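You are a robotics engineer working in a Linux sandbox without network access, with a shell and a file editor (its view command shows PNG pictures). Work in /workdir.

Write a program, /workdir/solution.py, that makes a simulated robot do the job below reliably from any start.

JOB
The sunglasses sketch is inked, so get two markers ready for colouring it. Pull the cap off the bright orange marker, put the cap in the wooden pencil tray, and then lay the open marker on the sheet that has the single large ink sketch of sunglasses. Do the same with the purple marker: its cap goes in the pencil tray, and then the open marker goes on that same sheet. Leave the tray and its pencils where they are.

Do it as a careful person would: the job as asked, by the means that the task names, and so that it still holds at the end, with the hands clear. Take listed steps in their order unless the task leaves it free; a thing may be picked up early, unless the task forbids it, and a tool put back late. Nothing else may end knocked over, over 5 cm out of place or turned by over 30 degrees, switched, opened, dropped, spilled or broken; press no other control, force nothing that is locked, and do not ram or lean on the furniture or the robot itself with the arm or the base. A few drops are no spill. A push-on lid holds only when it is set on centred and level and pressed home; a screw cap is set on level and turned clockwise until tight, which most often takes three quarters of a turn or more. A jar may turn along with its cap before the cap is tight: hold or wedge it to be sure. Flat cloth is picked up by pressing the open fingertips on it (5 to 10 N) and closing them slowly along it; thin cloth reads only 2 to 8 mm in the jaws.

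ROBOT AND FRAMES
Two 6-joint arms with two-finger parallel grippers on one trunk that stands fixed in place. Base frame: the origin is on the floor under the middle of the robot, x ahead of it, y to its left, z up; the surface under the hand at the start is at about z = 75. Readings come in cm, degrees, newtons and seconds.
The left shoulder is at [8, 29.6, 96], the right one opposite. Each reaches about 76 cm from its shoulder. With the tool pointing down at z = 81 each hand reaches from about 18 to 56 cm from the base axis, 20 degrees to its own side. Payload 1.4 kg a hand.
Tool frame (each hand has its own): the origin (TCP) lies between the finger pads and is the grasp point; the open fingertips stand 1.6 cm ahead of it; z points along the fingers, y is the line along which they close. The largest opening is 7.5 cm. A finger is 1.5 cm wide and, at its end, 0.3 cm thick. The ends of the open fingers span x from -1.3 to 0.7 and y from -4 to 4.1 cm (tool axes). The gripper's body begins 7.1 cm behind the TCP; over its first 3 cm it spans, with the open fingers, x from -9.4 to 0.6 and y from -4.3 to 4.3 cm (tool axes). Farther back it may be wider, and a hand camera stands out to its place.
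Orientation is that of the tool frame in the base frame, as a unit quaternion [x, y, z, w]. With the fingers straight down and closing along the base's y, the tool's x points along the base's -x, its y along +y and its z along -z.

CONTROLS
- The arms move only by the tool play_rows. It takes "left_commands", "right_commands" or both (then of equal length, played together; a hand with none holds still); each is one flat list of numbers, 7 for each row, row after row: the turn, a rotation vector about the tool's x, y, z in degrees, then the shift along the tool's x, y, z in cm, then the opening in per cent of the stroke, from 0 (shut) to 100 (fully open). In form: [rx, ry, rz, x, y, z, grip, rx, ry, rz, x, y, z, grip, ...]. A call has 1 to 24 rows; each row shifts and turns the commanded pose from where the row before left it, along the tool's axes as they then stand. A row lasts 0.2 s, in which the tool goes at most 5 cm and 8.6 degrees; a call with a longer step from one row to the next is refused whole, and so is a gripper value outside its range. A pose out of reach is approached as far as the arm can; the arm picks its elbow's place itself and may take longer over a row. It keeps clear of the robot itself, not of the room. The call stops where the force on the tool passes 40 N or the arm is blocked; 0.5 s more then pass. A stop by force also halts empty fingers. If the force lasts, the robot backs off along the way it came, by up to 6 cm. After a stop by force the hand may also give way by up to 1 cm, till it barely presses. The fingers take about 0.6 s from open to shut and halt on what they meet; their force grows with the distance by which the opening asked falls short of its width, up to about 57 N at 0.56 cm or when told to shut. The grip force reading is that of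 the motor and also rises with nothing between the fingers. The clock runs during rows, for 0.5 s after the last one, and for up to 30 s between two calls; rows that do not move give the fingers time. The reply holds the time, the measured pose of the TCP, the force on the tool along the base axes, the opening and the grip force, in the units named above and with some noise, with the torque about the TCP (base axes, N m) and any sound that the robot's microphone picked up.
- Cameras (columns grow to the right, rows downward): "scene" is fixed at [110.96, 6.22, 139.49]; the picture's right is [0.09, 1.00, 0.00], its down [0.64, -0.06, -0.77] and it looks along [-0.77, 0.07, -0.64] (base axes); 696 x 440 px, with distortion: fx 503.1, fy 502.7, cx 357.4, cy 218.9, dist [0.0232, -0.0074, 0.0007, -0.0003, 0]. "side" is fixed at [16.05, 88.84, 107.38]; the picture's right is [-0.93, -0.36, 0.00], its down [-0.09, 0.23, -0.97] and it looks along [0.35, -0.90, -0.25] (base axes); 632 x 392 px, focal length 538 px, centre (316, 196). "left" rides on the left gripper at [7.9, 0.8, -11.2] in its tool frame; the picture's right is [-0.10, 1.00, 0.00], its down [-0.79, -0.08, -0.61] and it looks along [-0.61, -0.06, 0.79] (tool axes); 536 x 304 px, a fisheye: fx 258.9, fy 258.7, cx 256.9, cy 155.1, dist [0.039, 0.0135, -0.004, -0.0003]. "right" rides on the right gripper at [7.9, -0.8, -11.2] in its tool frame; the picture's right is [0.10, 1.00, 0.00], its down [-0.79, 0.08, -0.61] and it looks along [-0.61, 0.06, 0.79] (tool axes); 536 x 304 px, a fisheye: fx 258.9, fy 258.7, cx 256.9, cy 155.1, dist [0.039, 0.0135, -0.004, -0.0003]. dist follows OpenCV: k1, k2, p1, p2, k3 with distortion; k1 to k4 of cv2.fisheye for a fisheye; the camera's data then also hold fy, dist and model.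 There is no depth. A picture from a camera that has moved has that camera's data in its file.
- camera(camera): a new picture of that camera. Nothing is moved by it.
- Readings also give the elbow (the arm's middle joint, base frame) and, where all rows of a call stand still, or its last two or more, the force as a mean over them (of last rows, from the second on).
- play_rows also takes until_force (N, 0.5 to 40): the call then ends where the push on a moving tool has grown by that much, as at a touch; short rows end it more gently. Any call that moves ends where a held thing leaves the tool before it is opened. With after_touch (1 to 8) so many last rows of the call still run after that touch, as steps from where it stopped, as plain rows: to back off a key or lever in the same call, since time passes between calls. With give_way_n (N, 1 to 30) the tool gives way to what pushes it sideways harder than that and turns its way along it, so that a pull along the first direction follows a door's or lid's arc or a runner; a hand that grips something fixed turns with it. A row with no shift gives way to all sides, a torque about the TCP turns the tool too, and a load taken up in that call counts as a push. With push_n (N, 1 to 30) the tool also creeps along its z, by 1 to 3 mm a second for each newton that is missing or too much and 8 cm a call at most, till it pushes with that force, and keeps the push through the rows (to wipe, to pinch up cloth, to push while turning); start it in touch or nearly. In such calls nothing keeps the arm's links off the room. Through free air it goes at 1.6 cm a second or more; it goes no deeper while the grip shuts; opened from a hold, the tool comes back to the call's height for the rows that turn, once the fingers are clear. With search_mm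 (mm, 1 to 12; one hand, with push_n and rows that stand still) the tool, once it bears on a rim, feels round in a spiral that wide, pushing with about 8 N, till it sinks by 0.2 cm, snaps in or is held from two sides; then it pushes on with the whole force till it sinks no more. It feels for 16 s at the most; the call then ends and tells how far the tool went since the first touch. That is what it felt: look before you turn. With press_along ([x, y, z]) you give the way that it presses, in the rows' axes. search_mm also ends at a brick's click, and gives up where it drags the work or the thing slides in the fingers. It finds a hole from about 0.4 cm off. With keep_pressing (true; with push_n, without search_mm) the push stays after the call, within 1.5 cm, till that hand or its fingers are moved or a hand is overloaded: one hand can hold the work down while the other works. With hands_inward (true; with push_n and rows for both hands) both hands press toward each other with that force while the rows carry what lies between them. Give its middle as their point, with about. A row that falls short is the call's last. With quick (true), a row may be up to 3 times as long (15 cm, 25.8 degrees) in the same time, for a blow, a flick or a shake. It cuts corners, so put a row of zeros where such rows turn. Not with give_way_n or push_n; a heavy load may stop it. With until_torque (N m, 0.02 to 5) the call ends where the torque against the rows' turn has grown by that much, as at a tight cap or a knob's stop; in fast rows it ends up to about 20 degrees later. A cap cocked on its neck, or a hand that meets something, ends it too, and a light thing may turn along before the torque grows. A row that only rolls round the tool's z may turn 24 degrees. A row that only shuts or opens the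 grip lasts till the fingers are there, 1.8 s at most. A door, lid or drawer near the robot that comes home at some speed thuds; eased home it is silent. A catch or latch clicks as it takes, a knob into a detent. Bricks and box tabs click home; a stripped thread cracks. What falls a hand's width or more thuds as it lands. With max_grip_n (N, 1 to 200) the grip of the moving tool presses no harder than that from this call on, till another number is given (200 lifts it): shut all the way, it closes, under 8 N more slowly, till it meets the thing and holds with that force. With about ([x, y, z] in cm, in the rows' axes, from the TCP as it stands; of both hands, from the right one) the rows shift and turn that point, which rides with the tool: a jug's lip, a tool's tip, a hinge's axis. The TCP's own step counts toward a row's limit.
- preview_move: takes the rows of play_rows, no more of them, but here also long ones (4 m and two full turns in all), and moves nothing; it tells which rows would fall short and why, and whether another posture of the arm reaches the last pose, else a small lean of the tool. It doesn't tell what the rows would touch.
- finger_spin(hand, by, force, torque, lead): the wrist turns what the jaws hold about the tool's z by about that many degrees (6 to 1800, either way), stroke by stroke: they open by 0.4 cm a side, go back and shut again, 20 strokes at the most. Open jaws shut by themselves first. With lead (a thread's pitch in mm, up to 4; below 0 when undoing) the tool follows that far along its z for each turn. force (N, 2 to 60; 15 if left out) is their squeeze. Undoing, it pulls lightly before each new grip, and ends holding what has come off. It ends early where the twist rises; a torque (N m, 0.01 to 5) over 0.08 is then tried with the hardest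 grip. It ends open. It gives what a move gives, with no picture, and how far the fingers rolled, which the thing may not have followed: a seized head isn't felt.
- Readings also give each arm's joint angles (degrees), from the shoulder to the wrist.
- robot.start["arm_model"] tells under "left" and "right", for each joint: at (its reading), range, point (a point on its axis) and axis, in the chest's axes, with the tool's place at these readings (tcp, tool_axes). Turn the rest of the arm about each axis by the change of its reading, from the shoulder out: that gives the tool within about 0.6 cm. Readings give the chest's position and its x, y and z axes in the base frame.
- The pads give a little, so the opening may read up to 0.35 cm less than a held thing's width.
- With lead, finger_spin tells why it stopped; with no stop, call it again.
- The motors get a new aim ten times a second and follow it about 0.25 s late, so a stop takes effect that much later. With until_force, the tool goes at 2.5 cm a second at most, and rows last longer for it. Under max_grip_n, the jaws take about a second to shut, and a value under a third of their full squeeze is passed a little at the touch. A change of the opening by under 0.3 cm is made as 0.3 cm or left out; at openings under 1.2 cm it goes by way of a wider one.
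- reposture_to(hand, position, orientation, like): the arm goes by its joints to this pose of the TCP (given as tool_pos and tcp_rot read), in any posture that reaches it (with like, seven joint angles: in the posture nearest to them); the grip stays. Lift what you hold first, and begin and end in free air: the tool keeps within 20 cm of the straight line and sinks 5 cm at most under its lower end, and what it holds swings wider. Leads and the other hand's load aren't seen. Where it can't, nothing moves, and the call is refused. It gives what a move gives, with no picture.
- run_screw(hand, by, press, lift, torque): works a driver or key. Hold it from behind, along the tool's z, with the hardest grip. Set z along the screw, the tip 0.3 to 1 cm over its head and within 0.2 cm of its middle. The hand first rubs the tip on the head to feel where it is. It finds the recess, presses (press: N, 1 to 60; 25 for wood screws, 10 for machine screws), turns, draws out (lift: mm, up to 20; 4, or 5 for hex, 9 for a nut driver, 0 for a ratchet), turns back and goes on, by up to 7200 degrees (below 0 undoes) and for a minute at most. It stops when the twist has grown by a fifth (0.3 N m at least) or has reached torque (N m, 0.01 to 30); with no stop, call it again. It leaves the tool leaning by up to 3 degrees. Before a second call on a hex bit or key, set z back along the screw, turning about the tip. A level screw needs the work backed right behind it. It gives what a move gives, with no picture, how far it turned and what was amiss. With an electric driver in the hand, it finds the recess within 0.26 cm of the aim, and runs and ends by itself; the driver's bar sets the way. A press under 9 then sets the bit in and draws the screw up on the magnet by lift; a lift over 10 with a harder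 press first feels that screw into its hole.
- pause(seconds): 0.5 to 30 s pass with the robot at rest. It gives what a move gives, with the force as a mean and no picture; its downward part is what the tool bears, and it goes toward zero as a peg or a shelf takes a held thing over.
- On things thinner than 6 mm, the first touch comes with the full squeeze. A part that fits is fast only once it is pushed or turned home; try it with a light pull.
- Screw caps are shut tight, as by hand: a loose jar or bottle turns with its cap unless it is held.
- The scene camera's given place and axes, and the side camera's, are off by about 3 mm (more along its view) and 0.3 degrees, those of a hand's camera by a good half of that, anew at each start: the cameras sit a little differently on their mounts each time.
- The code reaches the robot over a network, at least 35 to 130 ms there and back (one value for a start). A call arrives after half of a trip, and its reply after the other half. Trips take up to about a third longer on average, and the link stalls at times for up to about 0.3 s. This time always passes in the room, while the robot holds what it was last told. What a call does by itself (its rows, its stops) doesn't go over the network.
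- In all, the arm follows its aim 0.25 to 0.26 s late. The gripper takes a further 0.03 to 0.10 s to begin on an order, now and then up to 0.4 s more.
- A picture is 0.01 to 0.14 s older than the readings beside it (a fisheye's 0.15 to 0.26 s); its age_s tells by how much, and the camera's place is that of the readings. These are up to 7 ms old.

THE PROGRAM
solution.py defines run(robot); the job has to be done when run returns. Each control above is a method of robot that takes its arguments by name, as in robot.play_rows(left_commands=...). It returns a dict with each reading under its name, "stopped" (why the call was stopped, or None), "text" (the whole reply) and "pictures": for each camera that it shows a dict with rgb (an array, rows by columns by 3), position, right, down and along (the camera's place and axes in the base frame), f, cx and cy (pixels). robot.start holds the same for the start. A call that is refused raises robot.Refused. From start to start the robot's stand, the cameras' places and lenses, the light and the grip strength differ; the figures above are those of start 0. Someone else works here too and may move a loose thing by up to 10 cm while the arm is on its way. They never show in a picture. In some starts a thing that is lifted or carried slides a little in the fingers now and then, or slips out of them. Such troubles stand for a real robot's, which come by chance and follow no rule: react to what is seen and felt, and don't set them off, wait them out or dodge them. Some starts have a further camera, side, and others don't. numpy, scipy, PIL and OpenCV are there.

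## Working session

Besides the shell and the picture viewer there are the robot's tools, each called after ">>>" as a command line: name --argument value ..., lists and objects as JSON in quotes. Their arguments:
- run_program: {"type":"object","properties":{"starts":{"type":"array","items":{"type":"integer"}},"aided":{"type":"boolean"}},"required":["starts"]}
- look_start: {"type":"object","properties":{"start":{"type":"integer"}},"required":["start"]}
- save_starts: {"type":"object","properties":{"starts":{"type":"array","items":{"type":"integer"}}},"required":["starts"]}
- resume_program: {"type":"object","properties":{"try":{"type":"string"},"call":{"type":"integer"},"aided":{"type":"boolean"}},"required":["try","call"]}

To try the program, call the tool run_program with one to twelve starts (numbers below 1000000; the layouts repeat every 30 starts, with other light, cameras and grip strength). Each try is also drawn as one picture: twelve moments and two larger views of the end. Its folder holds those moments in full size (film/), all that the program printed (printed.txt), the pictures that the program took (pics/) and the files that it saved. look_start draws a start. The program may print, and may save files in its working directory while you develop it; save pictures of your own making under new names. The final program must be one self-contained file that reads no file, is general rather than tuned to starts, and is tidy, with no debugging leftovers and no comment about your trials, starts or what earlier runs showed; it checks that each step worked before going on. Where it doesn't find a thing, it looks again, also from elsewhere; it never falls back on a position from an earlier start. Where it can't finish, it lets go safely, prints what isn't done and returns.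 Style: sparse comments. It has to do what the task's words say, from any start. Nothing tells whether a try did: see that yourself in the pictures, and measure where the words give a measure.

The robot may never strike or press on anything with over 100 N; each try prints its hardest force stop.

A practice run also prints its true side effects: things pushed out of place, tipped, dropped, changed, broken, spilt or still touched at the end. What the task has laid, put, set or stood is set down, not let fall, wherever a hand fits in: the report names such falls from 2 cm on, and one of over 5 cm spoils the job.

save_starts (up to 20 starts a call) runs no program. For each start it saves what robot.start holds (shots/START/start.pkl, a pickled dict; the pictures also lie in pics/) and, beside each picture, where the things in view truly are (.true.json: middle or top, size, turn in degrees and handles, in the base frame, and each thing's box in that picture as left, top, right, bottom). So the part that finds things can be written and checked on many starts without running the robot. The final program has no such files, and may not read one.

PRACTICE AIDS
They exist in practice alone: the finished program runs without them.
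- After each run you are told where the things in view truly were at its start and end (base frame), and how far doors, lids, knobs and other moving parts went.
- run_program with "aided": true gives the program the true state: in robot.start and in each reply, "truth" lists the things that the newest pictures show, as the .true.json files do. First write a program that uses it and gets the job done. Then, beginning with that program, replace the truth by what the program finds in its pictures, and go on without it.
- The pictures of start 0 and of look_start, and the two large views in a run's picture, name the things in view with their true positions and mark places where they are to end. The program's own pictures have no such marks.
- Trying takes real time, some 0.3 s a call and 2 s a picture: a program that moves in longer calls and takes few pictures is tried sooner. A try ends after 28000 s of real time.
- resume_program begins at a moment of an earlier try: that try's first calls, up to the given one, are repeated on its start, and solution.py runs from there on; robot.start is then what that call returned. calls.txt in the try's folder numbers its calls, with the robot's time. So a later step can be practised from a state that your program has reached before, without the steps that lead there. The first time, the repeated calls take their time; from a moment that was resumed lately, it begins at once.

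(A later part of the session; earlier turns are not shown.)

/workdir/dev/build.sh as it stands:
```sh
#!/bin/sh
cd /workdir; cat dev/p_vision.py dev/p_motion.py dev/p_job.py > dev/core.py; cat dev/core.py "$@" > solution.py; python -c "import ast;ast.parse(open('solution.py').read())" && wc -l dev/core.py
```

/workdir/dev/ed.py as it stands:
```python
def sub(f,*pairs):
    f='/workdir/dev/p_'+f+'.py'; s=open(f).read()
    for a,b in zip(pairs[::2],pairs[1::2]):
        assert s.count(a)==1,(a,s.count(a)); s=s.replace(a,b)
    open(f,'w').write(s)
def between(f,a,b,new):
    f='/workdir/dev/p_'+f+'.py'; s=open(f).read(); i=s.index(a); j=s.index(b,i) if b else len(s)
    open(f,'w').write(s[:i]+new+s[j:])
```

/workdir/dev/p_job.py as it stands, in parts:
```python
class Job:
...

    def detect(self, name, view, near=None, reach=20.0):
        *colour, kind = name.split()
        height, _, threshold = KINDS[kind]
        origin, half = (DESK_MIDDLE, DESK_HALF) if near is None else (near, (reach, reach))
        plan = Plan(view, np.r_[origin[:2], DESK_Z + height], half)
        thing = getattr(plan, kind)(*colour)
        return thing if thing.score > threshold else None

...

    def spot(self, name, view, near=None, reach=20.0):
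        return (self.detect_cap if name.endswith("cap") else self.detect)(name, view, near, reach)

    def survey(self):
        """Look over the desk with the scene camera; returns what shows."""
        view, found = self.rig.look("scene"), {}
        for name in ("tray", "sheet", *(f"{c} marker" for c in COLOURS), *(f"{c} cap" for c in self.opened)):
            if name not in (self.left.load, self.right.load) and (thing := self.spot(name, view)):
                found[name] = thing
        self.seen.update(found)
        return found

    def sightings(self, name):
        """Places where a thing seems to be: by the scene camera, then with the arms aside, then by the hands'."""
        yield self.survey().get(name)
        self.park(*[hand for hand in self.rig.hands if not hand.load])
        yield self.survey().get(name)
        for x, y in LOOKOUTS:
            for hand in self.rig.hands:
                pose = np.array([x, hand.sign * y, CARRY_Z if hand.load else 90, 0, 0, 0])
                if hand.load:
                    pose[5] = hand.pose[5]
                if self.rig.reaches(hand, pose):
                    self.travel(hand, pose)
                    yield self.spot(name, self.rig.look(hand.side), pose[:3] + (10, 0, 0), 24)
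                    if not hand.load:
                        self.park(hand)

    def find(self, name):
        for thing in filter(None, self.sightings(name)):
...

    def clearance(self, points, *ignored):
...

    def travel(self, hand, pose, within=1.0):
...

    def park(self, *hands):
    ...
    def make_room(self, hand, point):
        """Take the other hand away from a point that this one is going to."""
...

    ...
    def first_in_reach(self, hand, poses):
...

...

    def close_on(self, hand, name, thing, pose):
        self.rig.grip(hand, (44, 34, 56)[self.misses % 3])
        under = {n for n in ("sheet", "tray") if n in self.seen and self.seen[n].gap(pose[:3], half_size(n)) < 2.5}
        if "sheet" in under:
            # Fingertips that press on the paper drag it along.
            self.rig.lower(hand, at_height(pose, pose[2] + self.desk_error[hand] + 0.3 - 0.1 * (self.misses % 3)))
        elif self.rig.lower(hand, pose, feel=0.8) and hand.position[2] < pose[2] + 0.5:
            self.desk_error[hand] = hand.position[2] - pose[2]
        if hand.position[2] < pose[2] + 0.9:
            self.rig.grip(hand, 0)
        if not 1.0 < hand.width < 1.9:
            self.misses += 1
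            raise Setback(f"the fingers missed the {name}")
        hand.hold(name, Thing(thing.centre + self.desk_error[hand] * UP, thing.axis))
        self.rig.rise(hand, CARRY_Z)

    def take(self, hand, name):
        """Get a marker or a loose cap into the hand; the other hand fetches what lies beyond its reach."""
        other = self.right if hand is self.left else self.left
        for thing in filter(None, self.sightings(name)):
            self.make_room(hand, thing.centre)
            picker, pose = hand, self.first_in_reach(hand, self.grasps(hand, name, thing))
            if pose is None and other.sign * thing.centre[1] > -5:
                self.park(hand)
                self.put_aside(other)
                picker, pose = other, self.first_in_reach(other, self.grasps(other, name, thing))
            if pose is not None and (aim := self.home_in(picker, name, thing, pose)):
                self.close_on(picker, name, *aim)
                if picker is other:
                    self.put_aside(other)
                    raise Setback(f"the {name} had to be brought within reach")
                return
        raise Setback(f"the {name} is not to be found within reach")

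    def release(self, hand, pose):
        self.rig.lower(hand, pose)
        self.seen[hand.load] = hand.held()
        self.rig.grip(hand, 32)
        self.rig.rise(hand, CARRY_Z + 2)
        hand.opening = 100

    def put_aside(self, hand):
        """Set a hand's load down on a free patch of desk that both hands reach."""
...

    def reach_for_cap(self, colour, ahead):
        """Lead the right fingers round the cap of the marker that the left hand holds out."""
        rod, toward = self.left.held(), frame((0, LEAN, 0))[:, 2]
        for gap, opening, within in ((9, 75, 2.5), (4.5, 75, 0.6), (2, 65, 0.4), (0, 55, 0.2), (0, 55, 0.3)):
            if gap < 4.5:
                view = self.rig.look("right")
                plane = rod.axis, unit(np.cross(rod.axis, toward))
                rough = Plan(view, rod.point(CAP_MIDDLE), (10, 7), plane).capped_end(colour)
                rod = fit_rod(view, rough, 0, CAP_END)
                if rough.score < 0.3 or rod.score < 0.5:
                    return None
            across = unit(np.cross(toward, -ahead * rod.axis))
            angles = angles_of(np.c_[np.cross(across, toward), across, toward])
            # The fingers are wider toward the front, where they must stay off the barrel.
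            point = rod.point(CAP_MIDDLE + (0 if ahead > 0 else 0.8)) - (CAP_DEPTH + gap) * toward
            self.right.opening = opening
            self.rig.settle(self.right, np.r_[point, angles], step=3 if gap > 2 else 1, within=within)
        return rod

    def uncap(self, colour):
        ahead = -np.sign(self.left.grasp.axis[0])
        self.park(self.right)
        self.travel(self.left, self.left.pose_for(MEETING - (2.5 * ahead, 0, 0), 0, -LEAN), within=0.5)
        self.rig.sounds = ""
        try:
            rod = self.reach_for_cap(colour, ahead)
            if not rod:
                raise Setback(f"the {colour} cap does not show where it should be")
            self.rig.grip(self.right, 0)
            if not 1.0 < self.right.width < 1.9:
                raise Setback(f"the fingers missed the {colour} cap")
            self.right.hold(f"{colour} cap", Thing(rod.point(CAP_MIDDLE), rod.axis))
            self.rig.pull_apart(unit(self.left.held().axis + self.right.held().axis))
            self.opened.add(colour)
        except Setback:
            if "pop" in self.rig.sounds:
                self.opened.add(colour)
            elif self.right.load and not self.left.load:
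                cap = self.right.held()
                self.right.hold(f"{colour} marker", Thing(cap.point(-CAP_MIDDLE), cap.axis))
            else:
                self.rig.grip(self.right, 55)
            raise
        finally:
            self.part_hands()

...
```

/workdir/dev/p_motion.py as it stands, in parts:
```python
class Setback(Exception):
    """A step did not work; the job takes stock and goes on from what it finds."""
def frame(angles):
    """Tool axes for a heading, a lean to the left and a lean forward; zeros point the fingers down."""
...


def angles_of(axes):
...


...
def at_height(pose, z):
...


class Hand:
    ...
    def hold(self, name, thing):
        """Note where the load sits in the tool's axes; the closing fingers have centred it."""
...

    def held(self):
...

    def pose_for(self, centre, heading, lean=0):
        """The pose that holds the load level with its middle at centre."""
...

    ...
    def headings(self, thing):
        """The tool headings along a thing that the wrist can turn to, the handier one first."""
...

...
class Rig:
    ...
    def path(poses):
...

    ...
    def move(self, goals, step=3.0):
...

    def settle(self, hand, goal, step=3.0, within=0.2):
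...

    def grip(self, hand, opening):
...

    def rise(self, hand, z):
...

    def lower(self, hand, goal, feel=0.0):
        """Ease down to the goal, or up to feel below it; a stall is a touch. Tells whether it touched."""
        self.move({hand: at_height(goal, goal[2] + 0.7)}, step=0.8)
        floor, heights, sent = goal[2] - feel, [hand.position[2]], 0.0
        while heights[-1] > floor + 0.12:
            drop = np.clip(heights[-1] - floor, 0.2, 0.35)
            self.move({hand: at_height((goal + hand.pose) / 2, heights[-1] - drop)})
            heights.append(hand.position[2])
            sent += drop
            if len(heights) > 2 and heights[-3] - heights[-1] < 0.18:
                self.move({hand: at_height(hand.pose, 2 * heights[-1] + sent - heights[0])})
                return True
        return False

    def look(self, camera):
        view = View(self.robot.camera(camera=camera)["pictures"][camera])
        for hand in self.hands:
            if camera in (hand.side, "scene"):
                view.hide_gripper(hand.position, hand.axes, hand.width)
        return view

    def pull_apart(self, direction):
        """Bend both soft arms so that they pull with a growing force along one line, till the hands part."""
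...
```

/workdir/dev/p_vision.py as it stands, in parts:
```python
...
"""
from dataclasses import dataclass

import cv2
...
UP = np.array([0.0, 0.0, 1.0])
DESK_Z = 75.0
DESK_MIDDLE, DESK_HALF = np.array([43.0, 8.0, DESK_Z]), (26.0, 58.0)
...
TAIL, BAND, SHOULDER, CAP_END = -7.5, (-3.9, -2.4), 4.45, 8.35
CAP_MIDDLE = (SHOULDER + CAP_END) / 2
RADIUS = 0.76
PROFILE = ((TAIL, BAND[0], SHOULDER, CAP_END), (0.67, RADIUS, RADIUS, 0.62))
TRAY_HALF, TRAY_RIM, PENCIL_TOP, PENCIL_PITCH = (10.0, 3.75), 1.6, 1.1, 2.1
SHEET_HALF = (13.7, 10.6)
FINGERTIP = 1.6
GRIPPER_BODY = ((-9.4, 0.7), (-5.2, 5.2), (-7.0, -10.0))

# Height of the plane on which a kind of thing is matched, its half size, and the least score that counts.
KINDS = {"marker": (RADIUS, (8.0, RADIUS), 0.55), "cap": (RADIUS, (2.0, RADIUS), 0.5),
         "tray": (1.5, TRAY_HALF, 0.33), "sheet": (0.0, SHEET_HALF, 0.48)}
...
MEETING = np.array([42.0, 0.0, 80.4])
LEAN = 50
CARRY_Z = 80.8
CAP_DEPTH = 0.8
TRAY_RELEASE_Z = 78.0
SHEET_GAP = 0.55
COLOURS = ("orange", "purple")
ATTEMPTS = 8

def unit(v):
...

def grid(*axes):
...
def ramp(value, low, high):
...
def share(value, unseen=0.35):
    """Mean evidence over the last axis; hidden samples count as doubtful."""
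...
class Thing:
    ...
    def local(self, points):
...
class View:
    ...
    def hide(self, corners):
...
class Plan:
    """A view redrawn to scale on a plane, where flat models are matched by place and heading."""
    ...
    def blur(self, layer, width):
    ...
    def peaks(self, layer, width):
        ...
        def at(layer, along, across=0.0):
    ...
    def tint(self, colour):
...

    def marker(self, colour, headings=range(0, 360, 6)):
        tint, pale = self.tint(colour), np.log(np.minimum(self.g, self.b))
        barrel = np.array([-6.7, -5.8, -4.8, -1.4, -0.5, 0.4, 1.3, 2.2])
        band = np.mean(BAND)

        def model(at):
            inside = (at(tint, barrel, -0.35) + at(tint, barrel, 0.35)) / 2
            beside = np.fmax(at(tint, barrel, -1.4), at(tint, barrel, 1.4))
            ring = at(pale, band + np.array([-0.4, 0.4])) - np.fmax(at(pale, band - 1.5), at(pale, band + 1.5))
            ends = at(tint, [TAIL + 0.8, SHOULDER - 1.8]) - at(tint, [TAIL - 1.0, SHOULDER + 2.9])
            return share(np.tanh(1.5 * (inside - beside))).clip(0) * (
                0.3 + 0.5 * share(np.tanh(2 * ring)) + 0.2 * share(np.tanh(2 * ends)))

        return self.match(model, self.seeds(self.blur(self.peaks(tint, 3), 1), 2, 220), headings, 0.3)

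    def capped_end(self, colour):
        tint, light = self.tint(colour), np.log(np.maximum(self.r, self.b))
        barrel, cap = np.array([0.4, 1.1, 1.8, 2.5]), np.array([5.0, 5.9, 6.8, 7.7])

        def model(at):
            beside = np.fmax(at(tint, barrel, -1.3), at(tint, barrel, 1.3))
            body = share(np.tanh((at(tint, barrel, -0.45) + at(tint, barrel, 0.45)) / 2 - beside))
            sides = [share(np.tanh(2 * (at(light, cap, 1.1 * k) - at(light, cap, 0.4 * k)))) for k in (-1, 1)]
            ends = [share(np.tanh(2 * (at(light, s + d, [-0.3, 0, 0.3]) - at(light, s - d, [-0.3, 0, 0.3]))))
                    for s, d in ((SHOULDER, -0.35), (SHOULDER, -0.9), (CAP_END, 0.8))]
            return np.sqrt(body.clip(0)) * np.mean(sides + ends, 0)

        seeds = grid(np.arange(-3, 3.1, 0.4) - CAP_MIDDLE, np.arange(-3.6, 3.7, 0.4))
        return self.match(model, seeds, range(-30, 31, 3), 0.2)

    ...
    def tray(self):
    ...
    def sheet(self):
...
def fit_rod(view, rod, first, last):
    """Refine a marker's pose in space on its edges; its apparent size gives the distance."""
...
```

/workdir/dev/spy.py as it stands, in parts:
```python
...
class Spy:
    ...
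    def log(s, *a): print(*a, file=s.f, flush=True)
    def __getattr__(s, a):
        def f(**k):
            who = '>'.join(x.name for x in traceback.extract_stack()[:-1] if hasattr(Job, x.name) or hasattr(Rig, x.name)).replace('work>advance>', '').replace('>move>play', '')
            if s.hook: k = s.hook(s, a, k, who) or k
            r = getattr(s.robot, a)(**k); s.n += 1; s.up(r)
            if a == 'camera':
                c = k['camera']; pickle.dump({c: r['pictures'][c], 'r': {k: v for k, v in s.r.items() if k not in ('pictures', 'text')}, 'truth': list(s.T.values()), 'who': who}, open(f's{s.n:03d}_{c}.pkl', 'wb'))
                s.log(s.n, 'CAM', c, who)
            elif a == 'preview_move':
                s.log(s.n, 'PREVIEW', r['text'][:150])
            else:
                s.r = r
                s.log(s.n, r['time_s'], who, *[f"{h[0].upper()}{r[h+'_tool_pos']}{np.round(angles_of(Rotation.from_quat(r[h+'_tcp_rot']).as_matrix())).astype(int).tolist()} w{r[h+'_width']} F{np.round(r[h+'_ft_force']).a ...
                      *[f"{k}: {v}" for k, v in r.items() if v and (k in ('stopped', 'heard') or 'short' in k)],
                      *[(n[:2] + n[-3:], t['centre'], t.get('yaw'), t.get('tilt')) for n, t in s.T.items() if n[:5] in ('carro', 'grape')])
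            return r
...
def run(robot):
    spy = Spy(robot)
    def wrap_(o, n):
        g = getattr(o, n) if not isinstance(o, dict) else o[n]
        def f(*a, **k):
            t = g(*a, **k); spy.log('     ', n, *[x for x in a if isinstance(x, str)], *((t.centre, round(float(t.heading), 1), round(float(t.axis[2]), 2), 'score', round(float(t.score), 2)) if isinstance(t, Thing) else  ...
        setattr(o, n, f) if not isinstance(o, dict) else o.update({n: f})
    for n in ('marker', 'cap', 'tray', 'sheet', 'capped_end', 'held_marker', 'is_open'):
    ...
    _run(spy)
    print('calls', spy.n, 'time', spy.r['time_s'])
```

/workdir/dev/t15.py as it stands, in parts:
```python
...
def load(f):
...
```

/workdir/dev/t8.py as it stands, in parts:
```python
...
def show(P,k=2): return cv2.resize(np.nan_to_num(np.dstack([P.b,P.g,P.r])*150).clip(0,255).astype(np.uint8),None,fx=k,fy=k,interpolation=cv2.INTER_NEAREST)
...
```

```bash
cd /workdir && cp -r dev dev_v2 && python - <<'E'
import sys; sys.path.insert(0,'dev')
from ed import *
sub('vision',
'from dataclasses import dataclass\n','from copy import deepcopy\nfrom dataclasses import dataclass\n',
'''        tint, pale = self.tint(colour), np.log(np.minimum(self.g, self.b))
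''','''        tint, pale = self.tint(colour), np.log(np.minimum(self.g, self.b))
        if colour == "orange":
            hue = ramp(self.g / self.b, 1.2, 1.45) * ramp(self.r / self.g, 1.35, 1.55)
        else:
            hue = ramp(self.b / self.g, 1.2, 1.5) * ramp(self.r / self.g, 1.05, 1.25)
''',
'''            return share(np.tanh(1.5 * (inside - beside))).clip(0) * (
''','''            return share(np.tanh(1.5 * (inside - beside))).clip(0) * (0.4 + 0.6 * share(at(hue, barrel), 1)) * (
''',
'self.blur(self.peaks(tint, 3), 1), 2, 220)','self.blur(hue * self.peaks(tint, 3), 1), 2, 220)',
'def marker(self, colour, headings=range(0, 360, 6)):','def marker(self, colour):',
'220), headings, 0.3)','220), range(0, 360, 6), 0.3)',
'seeds = grid(np.arange(-3, 3.1, 0.4) - CAP_MIDDLE, np.arange(-3.6, 3.7, 0.4))','seeds = grid(np.arange(-3.6, 3.7, 0.4) - CAP_MIDDLE, np.arange(-5.2, 5.3, 0.4))',
'CAP_DEPTH = 0.8\nTRAY_RELEASE_Z = 78.0\nSHEET_GAP = 0.55','CAP_DEPTH = 0.45\nTRAY_RELEASE_Z = 77.8\nSHEET_GAP = 0.65',
'ATTEMPTS = 8','ATTEMPTS = 6',
'TRAY_HALF, TRAY_RIM, PENCIL_TOP, PENCIL_PITCH = (10.0, 3.75), 1.6, 1.1, 2.1','TRAY_HALF, PENCIL_PITCH = (10.0, 3.75), 2.1',
)
between('job','    def detect(self','    def survey','''    def spot(self, name, view, near=None, reach=20.0):
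        """A thing as a view shows it, anywhere on the desk or near a point; None where it does not show."""
        *colour, kind = name.split()
        if kind == "cap":
            marker = f"{colour[0]} marker"
            barrel = self.left.held() if self.left.load == marker else self.spot(marker, view, near, reach + 8)
            if barrel:
                # The barrel's tail would pass for a cap.
                view = deepcopy(view)
                view.hide([barrel.point(a, b) + c * UP for a, b, c in grid((-8.5, 8), (-1.2, 1.2), (-0.8, 0.8))])
        height, _, threshold = KINDS[kind]
        origin, half = (DESK_MIDDLE, DESK_HALF) if near is None else (near, (reach, reach))
        thing = getattr(Plan(view, np.r_[origin[:2], DESK_Z + height], half), kind)(*colour)
        return thing if thing.score > threshold else None

''')
between('job','    def close_on','    def take','''    def close_on(self, hand, name, thing, pose):
        if name.endswith("cap") and "tray" in self.seen and lies_in(name, thing, self.seen["tray"]):
            raise Setback(f"the {name} seems to lie in the tray already")
        # After misses, one finger goes down close along the thing, to part it from whatever it lies against.
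        pose[:3] += (0, 0, 1.2, -1.2)[self.misses % 4] * np.cross(UP, thing.axis)
        self.rig.grip(hand, 44)
        if "sheet" in self.seen and self.seen["sheet"].gap(pose[:3], SHEET_HALF) < 2.5:
            # Fingertips that press on the paper drag it along.
            self.rig.lower(hand, at_height(pose, pose[2] + self.desk_error[hand] + 0.3 - 0.2 * self.misses), relief=0.3)
        else:
            self.rig.lower(hand, pose, feel=1.0)
            self.desk_error[hand] = np.clip(hand.position[2] - pose[2], -1, 1)
        self.rig.grip(hand, 0)
        if not GRIP_WIDTH[0] < hand.width < GRIP_WIDTH[1]:
            self.misses += 1
            raise Setback(f"the fingers missed the {name}")
        self.misses = 0
        hand.hold(name, Thing(thing.centre + self.desk_error[hand] * UP, thing.axis))
        self.rig.rise(hand, CARRY_Z)

''')
sub('job','''        self.rig.lower(hand, pose)
        self.seen[hand.load]''','''        self.rig.lower(hand, pose, relief=0.4)
        self.seen[hand.load]''')
between('job','    def reach_for_cap','    def uncap','''    def sight_cap(self, colour, rod, toward):
        """The held marker as the right camera shows its capped end, near where it is thought to be."""
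        view, plane = self.rig.look("right"), (rod.axis, unit(np.cross(rod.axis, toward)))
        best = None
        for depth in (0, -3, 3):
            rough = Plan(view, rod.point(CAP_MIDDLE) + depth * toward, (11, 9), plane).capped_end(colour)
            fit = fit_rod(view, rough, 0, CAP_END)
            if rough.score > 0.3 and fit.score > (best.score if best else 0.5):
                best = fit
            if best and best.score > 0.8:
                break
        return best

    def reach_for_cap(self, colour, ahead):
        """Lead the right fingers round the cap of the marker that the left hand holds out."""
        rod, toward = self.left.held(), frame((0, LEAN, 0))[:, 2]
        for gap, opening, within in ((8, 75, 2), (3.5, 75, 0.8), (1.5, 65, 0.4), (0, 55, 0.2), (0, 55, 0.3)):
            if gap < 8 and not (rod := self.sight_cap(colour, rod, toward)):
                return None
            across = unit(np.cross(toward, -ahead * rod.axis))
            angles = angles_of(np.c_[np.cross(across, toward), across, toward])
            # The fingers are wider toward the front, where they must stay off the barrel.
            point = rod.point(CAP_MIDDLE + (0 if ahead > 0 else 0.8)) - (CAP_DEPTH + gap) * toward
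            self.right.opening = opening
            self.rig.settle(self.right, np.r_[point, angles], step=3 if gap > 2 else 1, within=within)
        return rod

''')
between('job','    def uncap',None,'''    def pull_cap(self, colour, rod):
        self.rig.sounds = ""
        try:
            self.rig.grip(self.right, 0)
            if not GRIP_WIDTH[0] < self.right.width < GRIP_WIDTH[1]:
                raise Setback(f"the fingers missed the {colour} cap")
            self.right.hold(f"{colour} cap", Thing(rod.point(CAP_MIDDLE), rod.axis))
            self.rig.pull_apart(unit(self.left.held().axis + self.right.held().axis))
            self.opened.add(colour)
        except Setback:
            if "pop" in self.rig.sounds:
                self.opened.add(colour)
            elif self.right.width > GRIP_WIDTH[0] and not self.left.load:
                cap = self.right.held() if self.right.load else Thing(rod.point(CAP_MIDDLE), rod.axis)
                self.right.hold(f"{colour} marker", Thing(cap.point(-CAP_MIDDLE), cap.axis))
            else:
                self.rig.grip(self.right, 55)
            raise

    def part_hands(self):
        back = (0, -7, 0.5) if self.right.load else -7 * self.right.axes[:, 2]
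        self.rig.move({self.right: self.right.pose + (*back, 0, 0, 0)})
        self.rig.move({hand: hand.pose_for(np.array([38, 11 * hand.sign, CARRY_Z - 0.8]), 0) if hand.load
                       else np.array([36, 14 * hand.sign, CARRY_Z + 5, 0, 0, 0]) for hand in self.rig.hands})

    def uncap(self, colour):
        marker = f"{colour} marker"
        self.put_aside(self.right)
        if self.left.load != marker:
            self.take(self.left, marker)
        ahead = -np.sign(self.left.grasp.axis[0])
        self.park(self.right)
        self.travel(self.left, self.left.pose_for(MEETING - (2.5 * ahead, 0, 0), 0, -LEAN), within=0.5)
        try:
            if rod := self.reach_for_cap(colour, ahead):
                self.pull_cap(colour, rod)
        finally:
            self.part_hands()
        if not rod:
            self.put_aside(self.left)
            raise Setback(f"the {colour} cap does not show where it should be")

    def tray_poses(self, tray):
        """Poses that leave a cap in a groove between two pencils, the best first."""
        grooves = [tray.point(a, b * PENCIL_PITCH / 2) for a in (2.8, -2.8, 5.5, -5.5) for b in (1, -1)]
        grooves.sort(key=lambda p: abs(tray.local(p)[0]) + 0.1 * p[0] - 2 * min(self.clearance(p, "tray"), 3))
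        return (at_height(self.right.pose_for(groove, heading, lean), TRAY_RELEASE_Z)
                for lean in (0, 20, -20) for groove in grooves for heading in self.right.headings(tray))

    def sheet_poses(self, sheet):
        """Poses that leave a marker lengthwise on the sheet, the best first."""
        length = np.linspace(-7.5, 7.5, 7)[:, None] * sheet.axis
        places = [sheet.point(a, b) for a in (0, -3, 3) for b in (3, -3, 0, 6, -6)]
        places.sort(key=lambda p: np.linalg.norm(np.abs(sheet.local(p)) - (0, 3)) - 0.1 * p[1]
                    - 3 * min(self.clearance(p + length, "sheet"), 4))
        lift = (RADIUS + self.desk_error[self.left] + SHEET_GAP) * UP
        return (self.left.pose_for(place + lift, heading, lean)
                for lean in (0, 20, -20) for place in places for heading in self.left.headings(sheet))

    def hover(self, hand, holder, place, within):
        """Carry the load over a free spot of the tray or the sheet; returns the pose in which to let go."""
        pose = self.first_in_reach(hand, (self.tray_poses if holder == "tray" else self.sheet_poses)(place))
        if pose is None:
            raise Setback(f"the {holder} is out of reach")
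        self.travel(hand, at_height(pose, CARRY_Z), within)
        return pose

    def deliver(self, hand):
        holder = holder_of(hand.load)
        place = self.find(holder)
        self.make_room(hand, place.centre)
        self.hover(hand, holder, place, 1.5)
        place, view = self.survey().get(holder, place), self.rig.look(hand.side)
        close = self.spot(holder, view, place.centre, 26)
        if not close or abs(close.local(place.centre)[1]) > 5:
            raise Setback(f"the {holder} does not show under the hand")
        # The hand's camera shares the arm's errors, but it sees the long sides better than the ends.
        close.centre = close.point(np.clip(close.local(place.centre)[0], -3.5, 3.5))
        for name in self.placed:
            if holder_of(name) == holder and (thing := self.spot(name, view, close.centre, 16)):
                self.seen[name] = thing
        self.release(hand, self.hover(hand, holder, close, 0.5))

    def inspect(self, hand, holder):
        """Note which caps lie in the tray, or which open markers on the sheet, with the hand above it."""
        near = self.find(holder).centre
        self.make_room(hand, near)
        poses = [np.array([x, near[1], 86, 0, 0, 0]) for x in np.clip(near[0] - np.array([6, 10, 15]), 28, None)]
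        pose = self.first_in_reach(hand, poses)
        if pose is not None:
            hand.opening = 100
            self.travel(hand, pose, within=2.5)
        names = {name for colour in self.opened for name in parts(colour) if holder_of(name) == holder}
        self.placed -= names
        for camera in (hand.side, "scene"):
            if names - self.placed and (place := self.spot(holder, view := self.rig.look(camera), near, 26)):
                self.placed |= {name for name in names if lies_in(name, self.spot(name, view, near, 18), place)}

    def put_away(self, hand, name):
        """Bring a cap into the tray or an open marker onto the sheet, from the hand or from where it fell."""
        if hand.load != name:
            self.inspect(hand, holder_of(name))
            if name in self.placed:
                return
            self.take(hand, name)
        self.deliver(hand)
        self.inspect(hand, holder_of(name))

    def withdraw(self):
        """Take both hands away empty and see that the markers have stayed on the sheet."""
        for hand in self.rig.hands:
            self.put_aside(hand)
        self.park(*self.rig.hands)
        found = self.survey()
        if "sheet" in found:
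            self.placed -= {name for name, thing in found.items()
                            if name.endswith("marker") and not lies_in(name, thing, found["sheet"])}

    def persist(self, step, *arguments, until=None):
        """Try a step till it ends without a setback, or till the given condition holds."""
        for _ in range(ATTEMPTS):
            if until and until():
                return
            try:
                for hand in self.rig.hands:
                    if not hand.load and hand.opening == 0:
                        self.rig.grip(hand, 44)
                        self.park(hand)
                step(*arguments)
                if not until:
                    return
            except Setback as setback:
                print(f"Setback: {setback}.")

    def work(self):
        # The second round takes up whatever is still open or has come undone.
        for colour in COLOURS * 2:
            if set(parts(colour)) - self.placed:
                self.persist(self.uncap, colour, until=lambda: colour in self.opened)
                for hand, name in zip((self.right, self.left), parts(colour) if colour in self.opened else ()):
                    self.persist(self.put_away, hand, name, until=lambda: name in self.placed)
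                self.persist(self.withdraw)
        for colour in COLOURS:
            if colour not in self.opened:
                print(f"Not done: the {colour} marker is still capped.")
            for name in parts(colour):
                if name not in self.placed:
                    print(f"Not done: the {name} has not come to the {holder_of(name)}.")


def parts(colour):
    return f"{colour} cap", f"{colour} marker"


def holder_of(name):
    return "tray" if name.endswith("cap") else "sheet"


def half_size(name):
    return KINDS[name.split()[-1]][1]


def lies_in(name, thing, place):
    """Whether a cap or a marker was seen, and with both ends inside its holder's outline."""
    reach = half_size(name)[0] - 1
    return bool(thing) and all(place.gap(thing.point(s), half_size(holder_of(name))) < 0 for s in (-reach, reach))


def run(robot):
    Job(robot).work()
''')
sub('job','''        if hand.load:
            self.survey()
''','''        if hand.load:
            self.make_room(hand, MEETING - (0, 12 * hand.sign, 0))
            self.survey()
''','''                self.park(hand)
                self.put_aside(other)
''','''                self.put_aside(other)
                self.park(hand)
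''')
sub('vision','FINGERTIP = 1.6\n','FINGERTIP = 1.6\nGRIP_WIDTH = (1.0, 1.7)\n')
between('motion','    def lower','    def look','''    def lower(self, hand, goal, feel=0.0, relief=0.0):
        """Ease down to the goal, or up to feel below it. A stall is a touch, from which the hand backs off by relief."""
        self.move({hand: at_height(goal, goal[2] + 0.7)}, step=0.8)
        floor, heights, sent = goal[2] - feel, [hand.position[2]], 0.0
        while heights[-1] > floor + 0.12:
            drop = np.clip(heights[-1] - floor, 0.2, 0.35)
            self.move({hand: at_height((goal + hand.pose) / 2, heights[-1] - drop)})
            heights.append(hand.position[2])
            sent += drop
            if len(heights) > 2 and heights[-3] - heights[-1] < 0.18:
                self.move({hand: at_height(hand.pose, 2 * heights[-1] + sent - heights[0] + relief)})
                return

''')
E
cat > dev/inj_gauge.py <<'E'


def inject(spy, call, k, who):
    if call == 'play_rows' and who.endswith('close_on>rise>settle') and not getattr(spy, 'g', 0) and 'left_commands' in k:
        spy.g = 1; spy.camera(camera='left')
    if 'home_in' in who: spy.g = 0
E
sed -i "s/replace('work>advance>', '')/replace('work>persist>', '')/; s/print('calls', spy.n/print('calls', spy.n/" dev/spy.py
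dev/build.sh dev/spy.py dev/inj_gauge.py && python dev/t15.py && python - <<'E'
import pickle,numpy as np
np.set_printoptions(precision=2,suppress=True,linewidth=170)
R=pickle.load(open('/tmp/t15.pkl','rb'))
for col in ('orange','purple'):
  for cam in ('scene','left','right'):
    good=[];bad=[]
    for f,c,k,p,h,s,rgb in R:
        if k!=col or c!=cam or s<.5: continue
        ok=(abs(p[0]-46.5)<3 and 2<p[1]<21 and abs(h)<12 and col=='orange') or (col=='purple' and abs(p[0]-32.5)<3 and -7<p[1]<12 and abs(h)>165) or (30<p[0]<52 and 17<p[1]<44 and abs((h-27+90)%180-90)<25)
        (good if ok else bad).append((f,p,h,s,np.array([rgb[0],rgb[0]/rgb[1],rgb[1]/rgb[2],rgb[2]])))
    print(col,cam,len(good),np.percentile([g[3] for g in good],[10,50]))
    for b in sorted(bad,key=lambda b:-b[3])[:3]: print('    ',len(bad),b[0],b[1],b[2],round(b[3],2),b[4])
E
python dev/t4.py scene 2>&1 | head -2
```

```text
887 dev/core.py
544
orange scene 74 [0.76 0.98]
     21 start13/s086_scene [37.91 15.53] 13 0.62 [1.29 1.91 1.94 0.35]
     21 start13/s068_scene [37.75 15.52] 14 0.62 [1.28 1.97 2.13 0.31]
     21 start13/s071_scene [37.73 15.52] 14 0.62 [1.29 2.   1.97 0.33]
orange left 99 [0.7  0.98]
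orange right 22 [0.54 0.6 ]
     5 start15/s191_right [44.77 41.44] -119 0.65 [1.3  1.94 1.8  0.37]
     5 start11/s046_right [41.1 16.1] 0 0.54 [0.83 2.34 3.3  0.11]
     5 start12/s114_right [ 60.27 -39.5 ] -38 0.51 [1.14 1.47 1.82 0.42]
purple scene 56 [0.94 0.96]
     16 start18/s064_scene [38.05 -3.68] 1 0.68 [0.68 1.55 0.5  0.87]
     16 start18/s132_scene [34.75  7.55] -1 0.57 [0.47 1.71 0.43 0.63]
     16 start14/s114_scene [24.55  7.05] 178 0.57 [0.38 1.63 0.42 0.56]
purple left 70 [0.67 0.91]
     7 start15/s176_left [27.23  8.1 ] 0 0.81 [0.69 1.81 0.4  0.95]
     7 start14/s109_left [26.93  8.  ] 2 0.8 [0.74 1.72 0.41 1.05]
     7 start18/s140_left [29.95 27.93] 1 0.74 [0.58 1.83 0.38 0.84]
purple right 33 [0.66 0.91]
     5 start17/s122_right [38.79 16.38] 11 0.9 [0.67 1.5  0.4  1.11]
     5 start19/s120_right [42.25 15.5 ] 1 0.69 [0.73 1.8  0.52 0.78]
     5 start17/s112_right [48.33 20.03] -120 0.64 [0.58 1.36 0.5  0.85]
o 0.07s 59 mean [-0.68 -0.12 -0.44] sd [0.45 0.5  0.61] scores [0.76 0.81 0.82 0.83] 0.94 BAD [[-2.0, 0.3, 0.0, 0.96, 101.0]]
p 0.07s 60 mean [-0.5  -0.01  0.25] sd [0.51 0.5  0.68] scores [0.91 0.94 0.94 0.94] 0.96 BAD []
```

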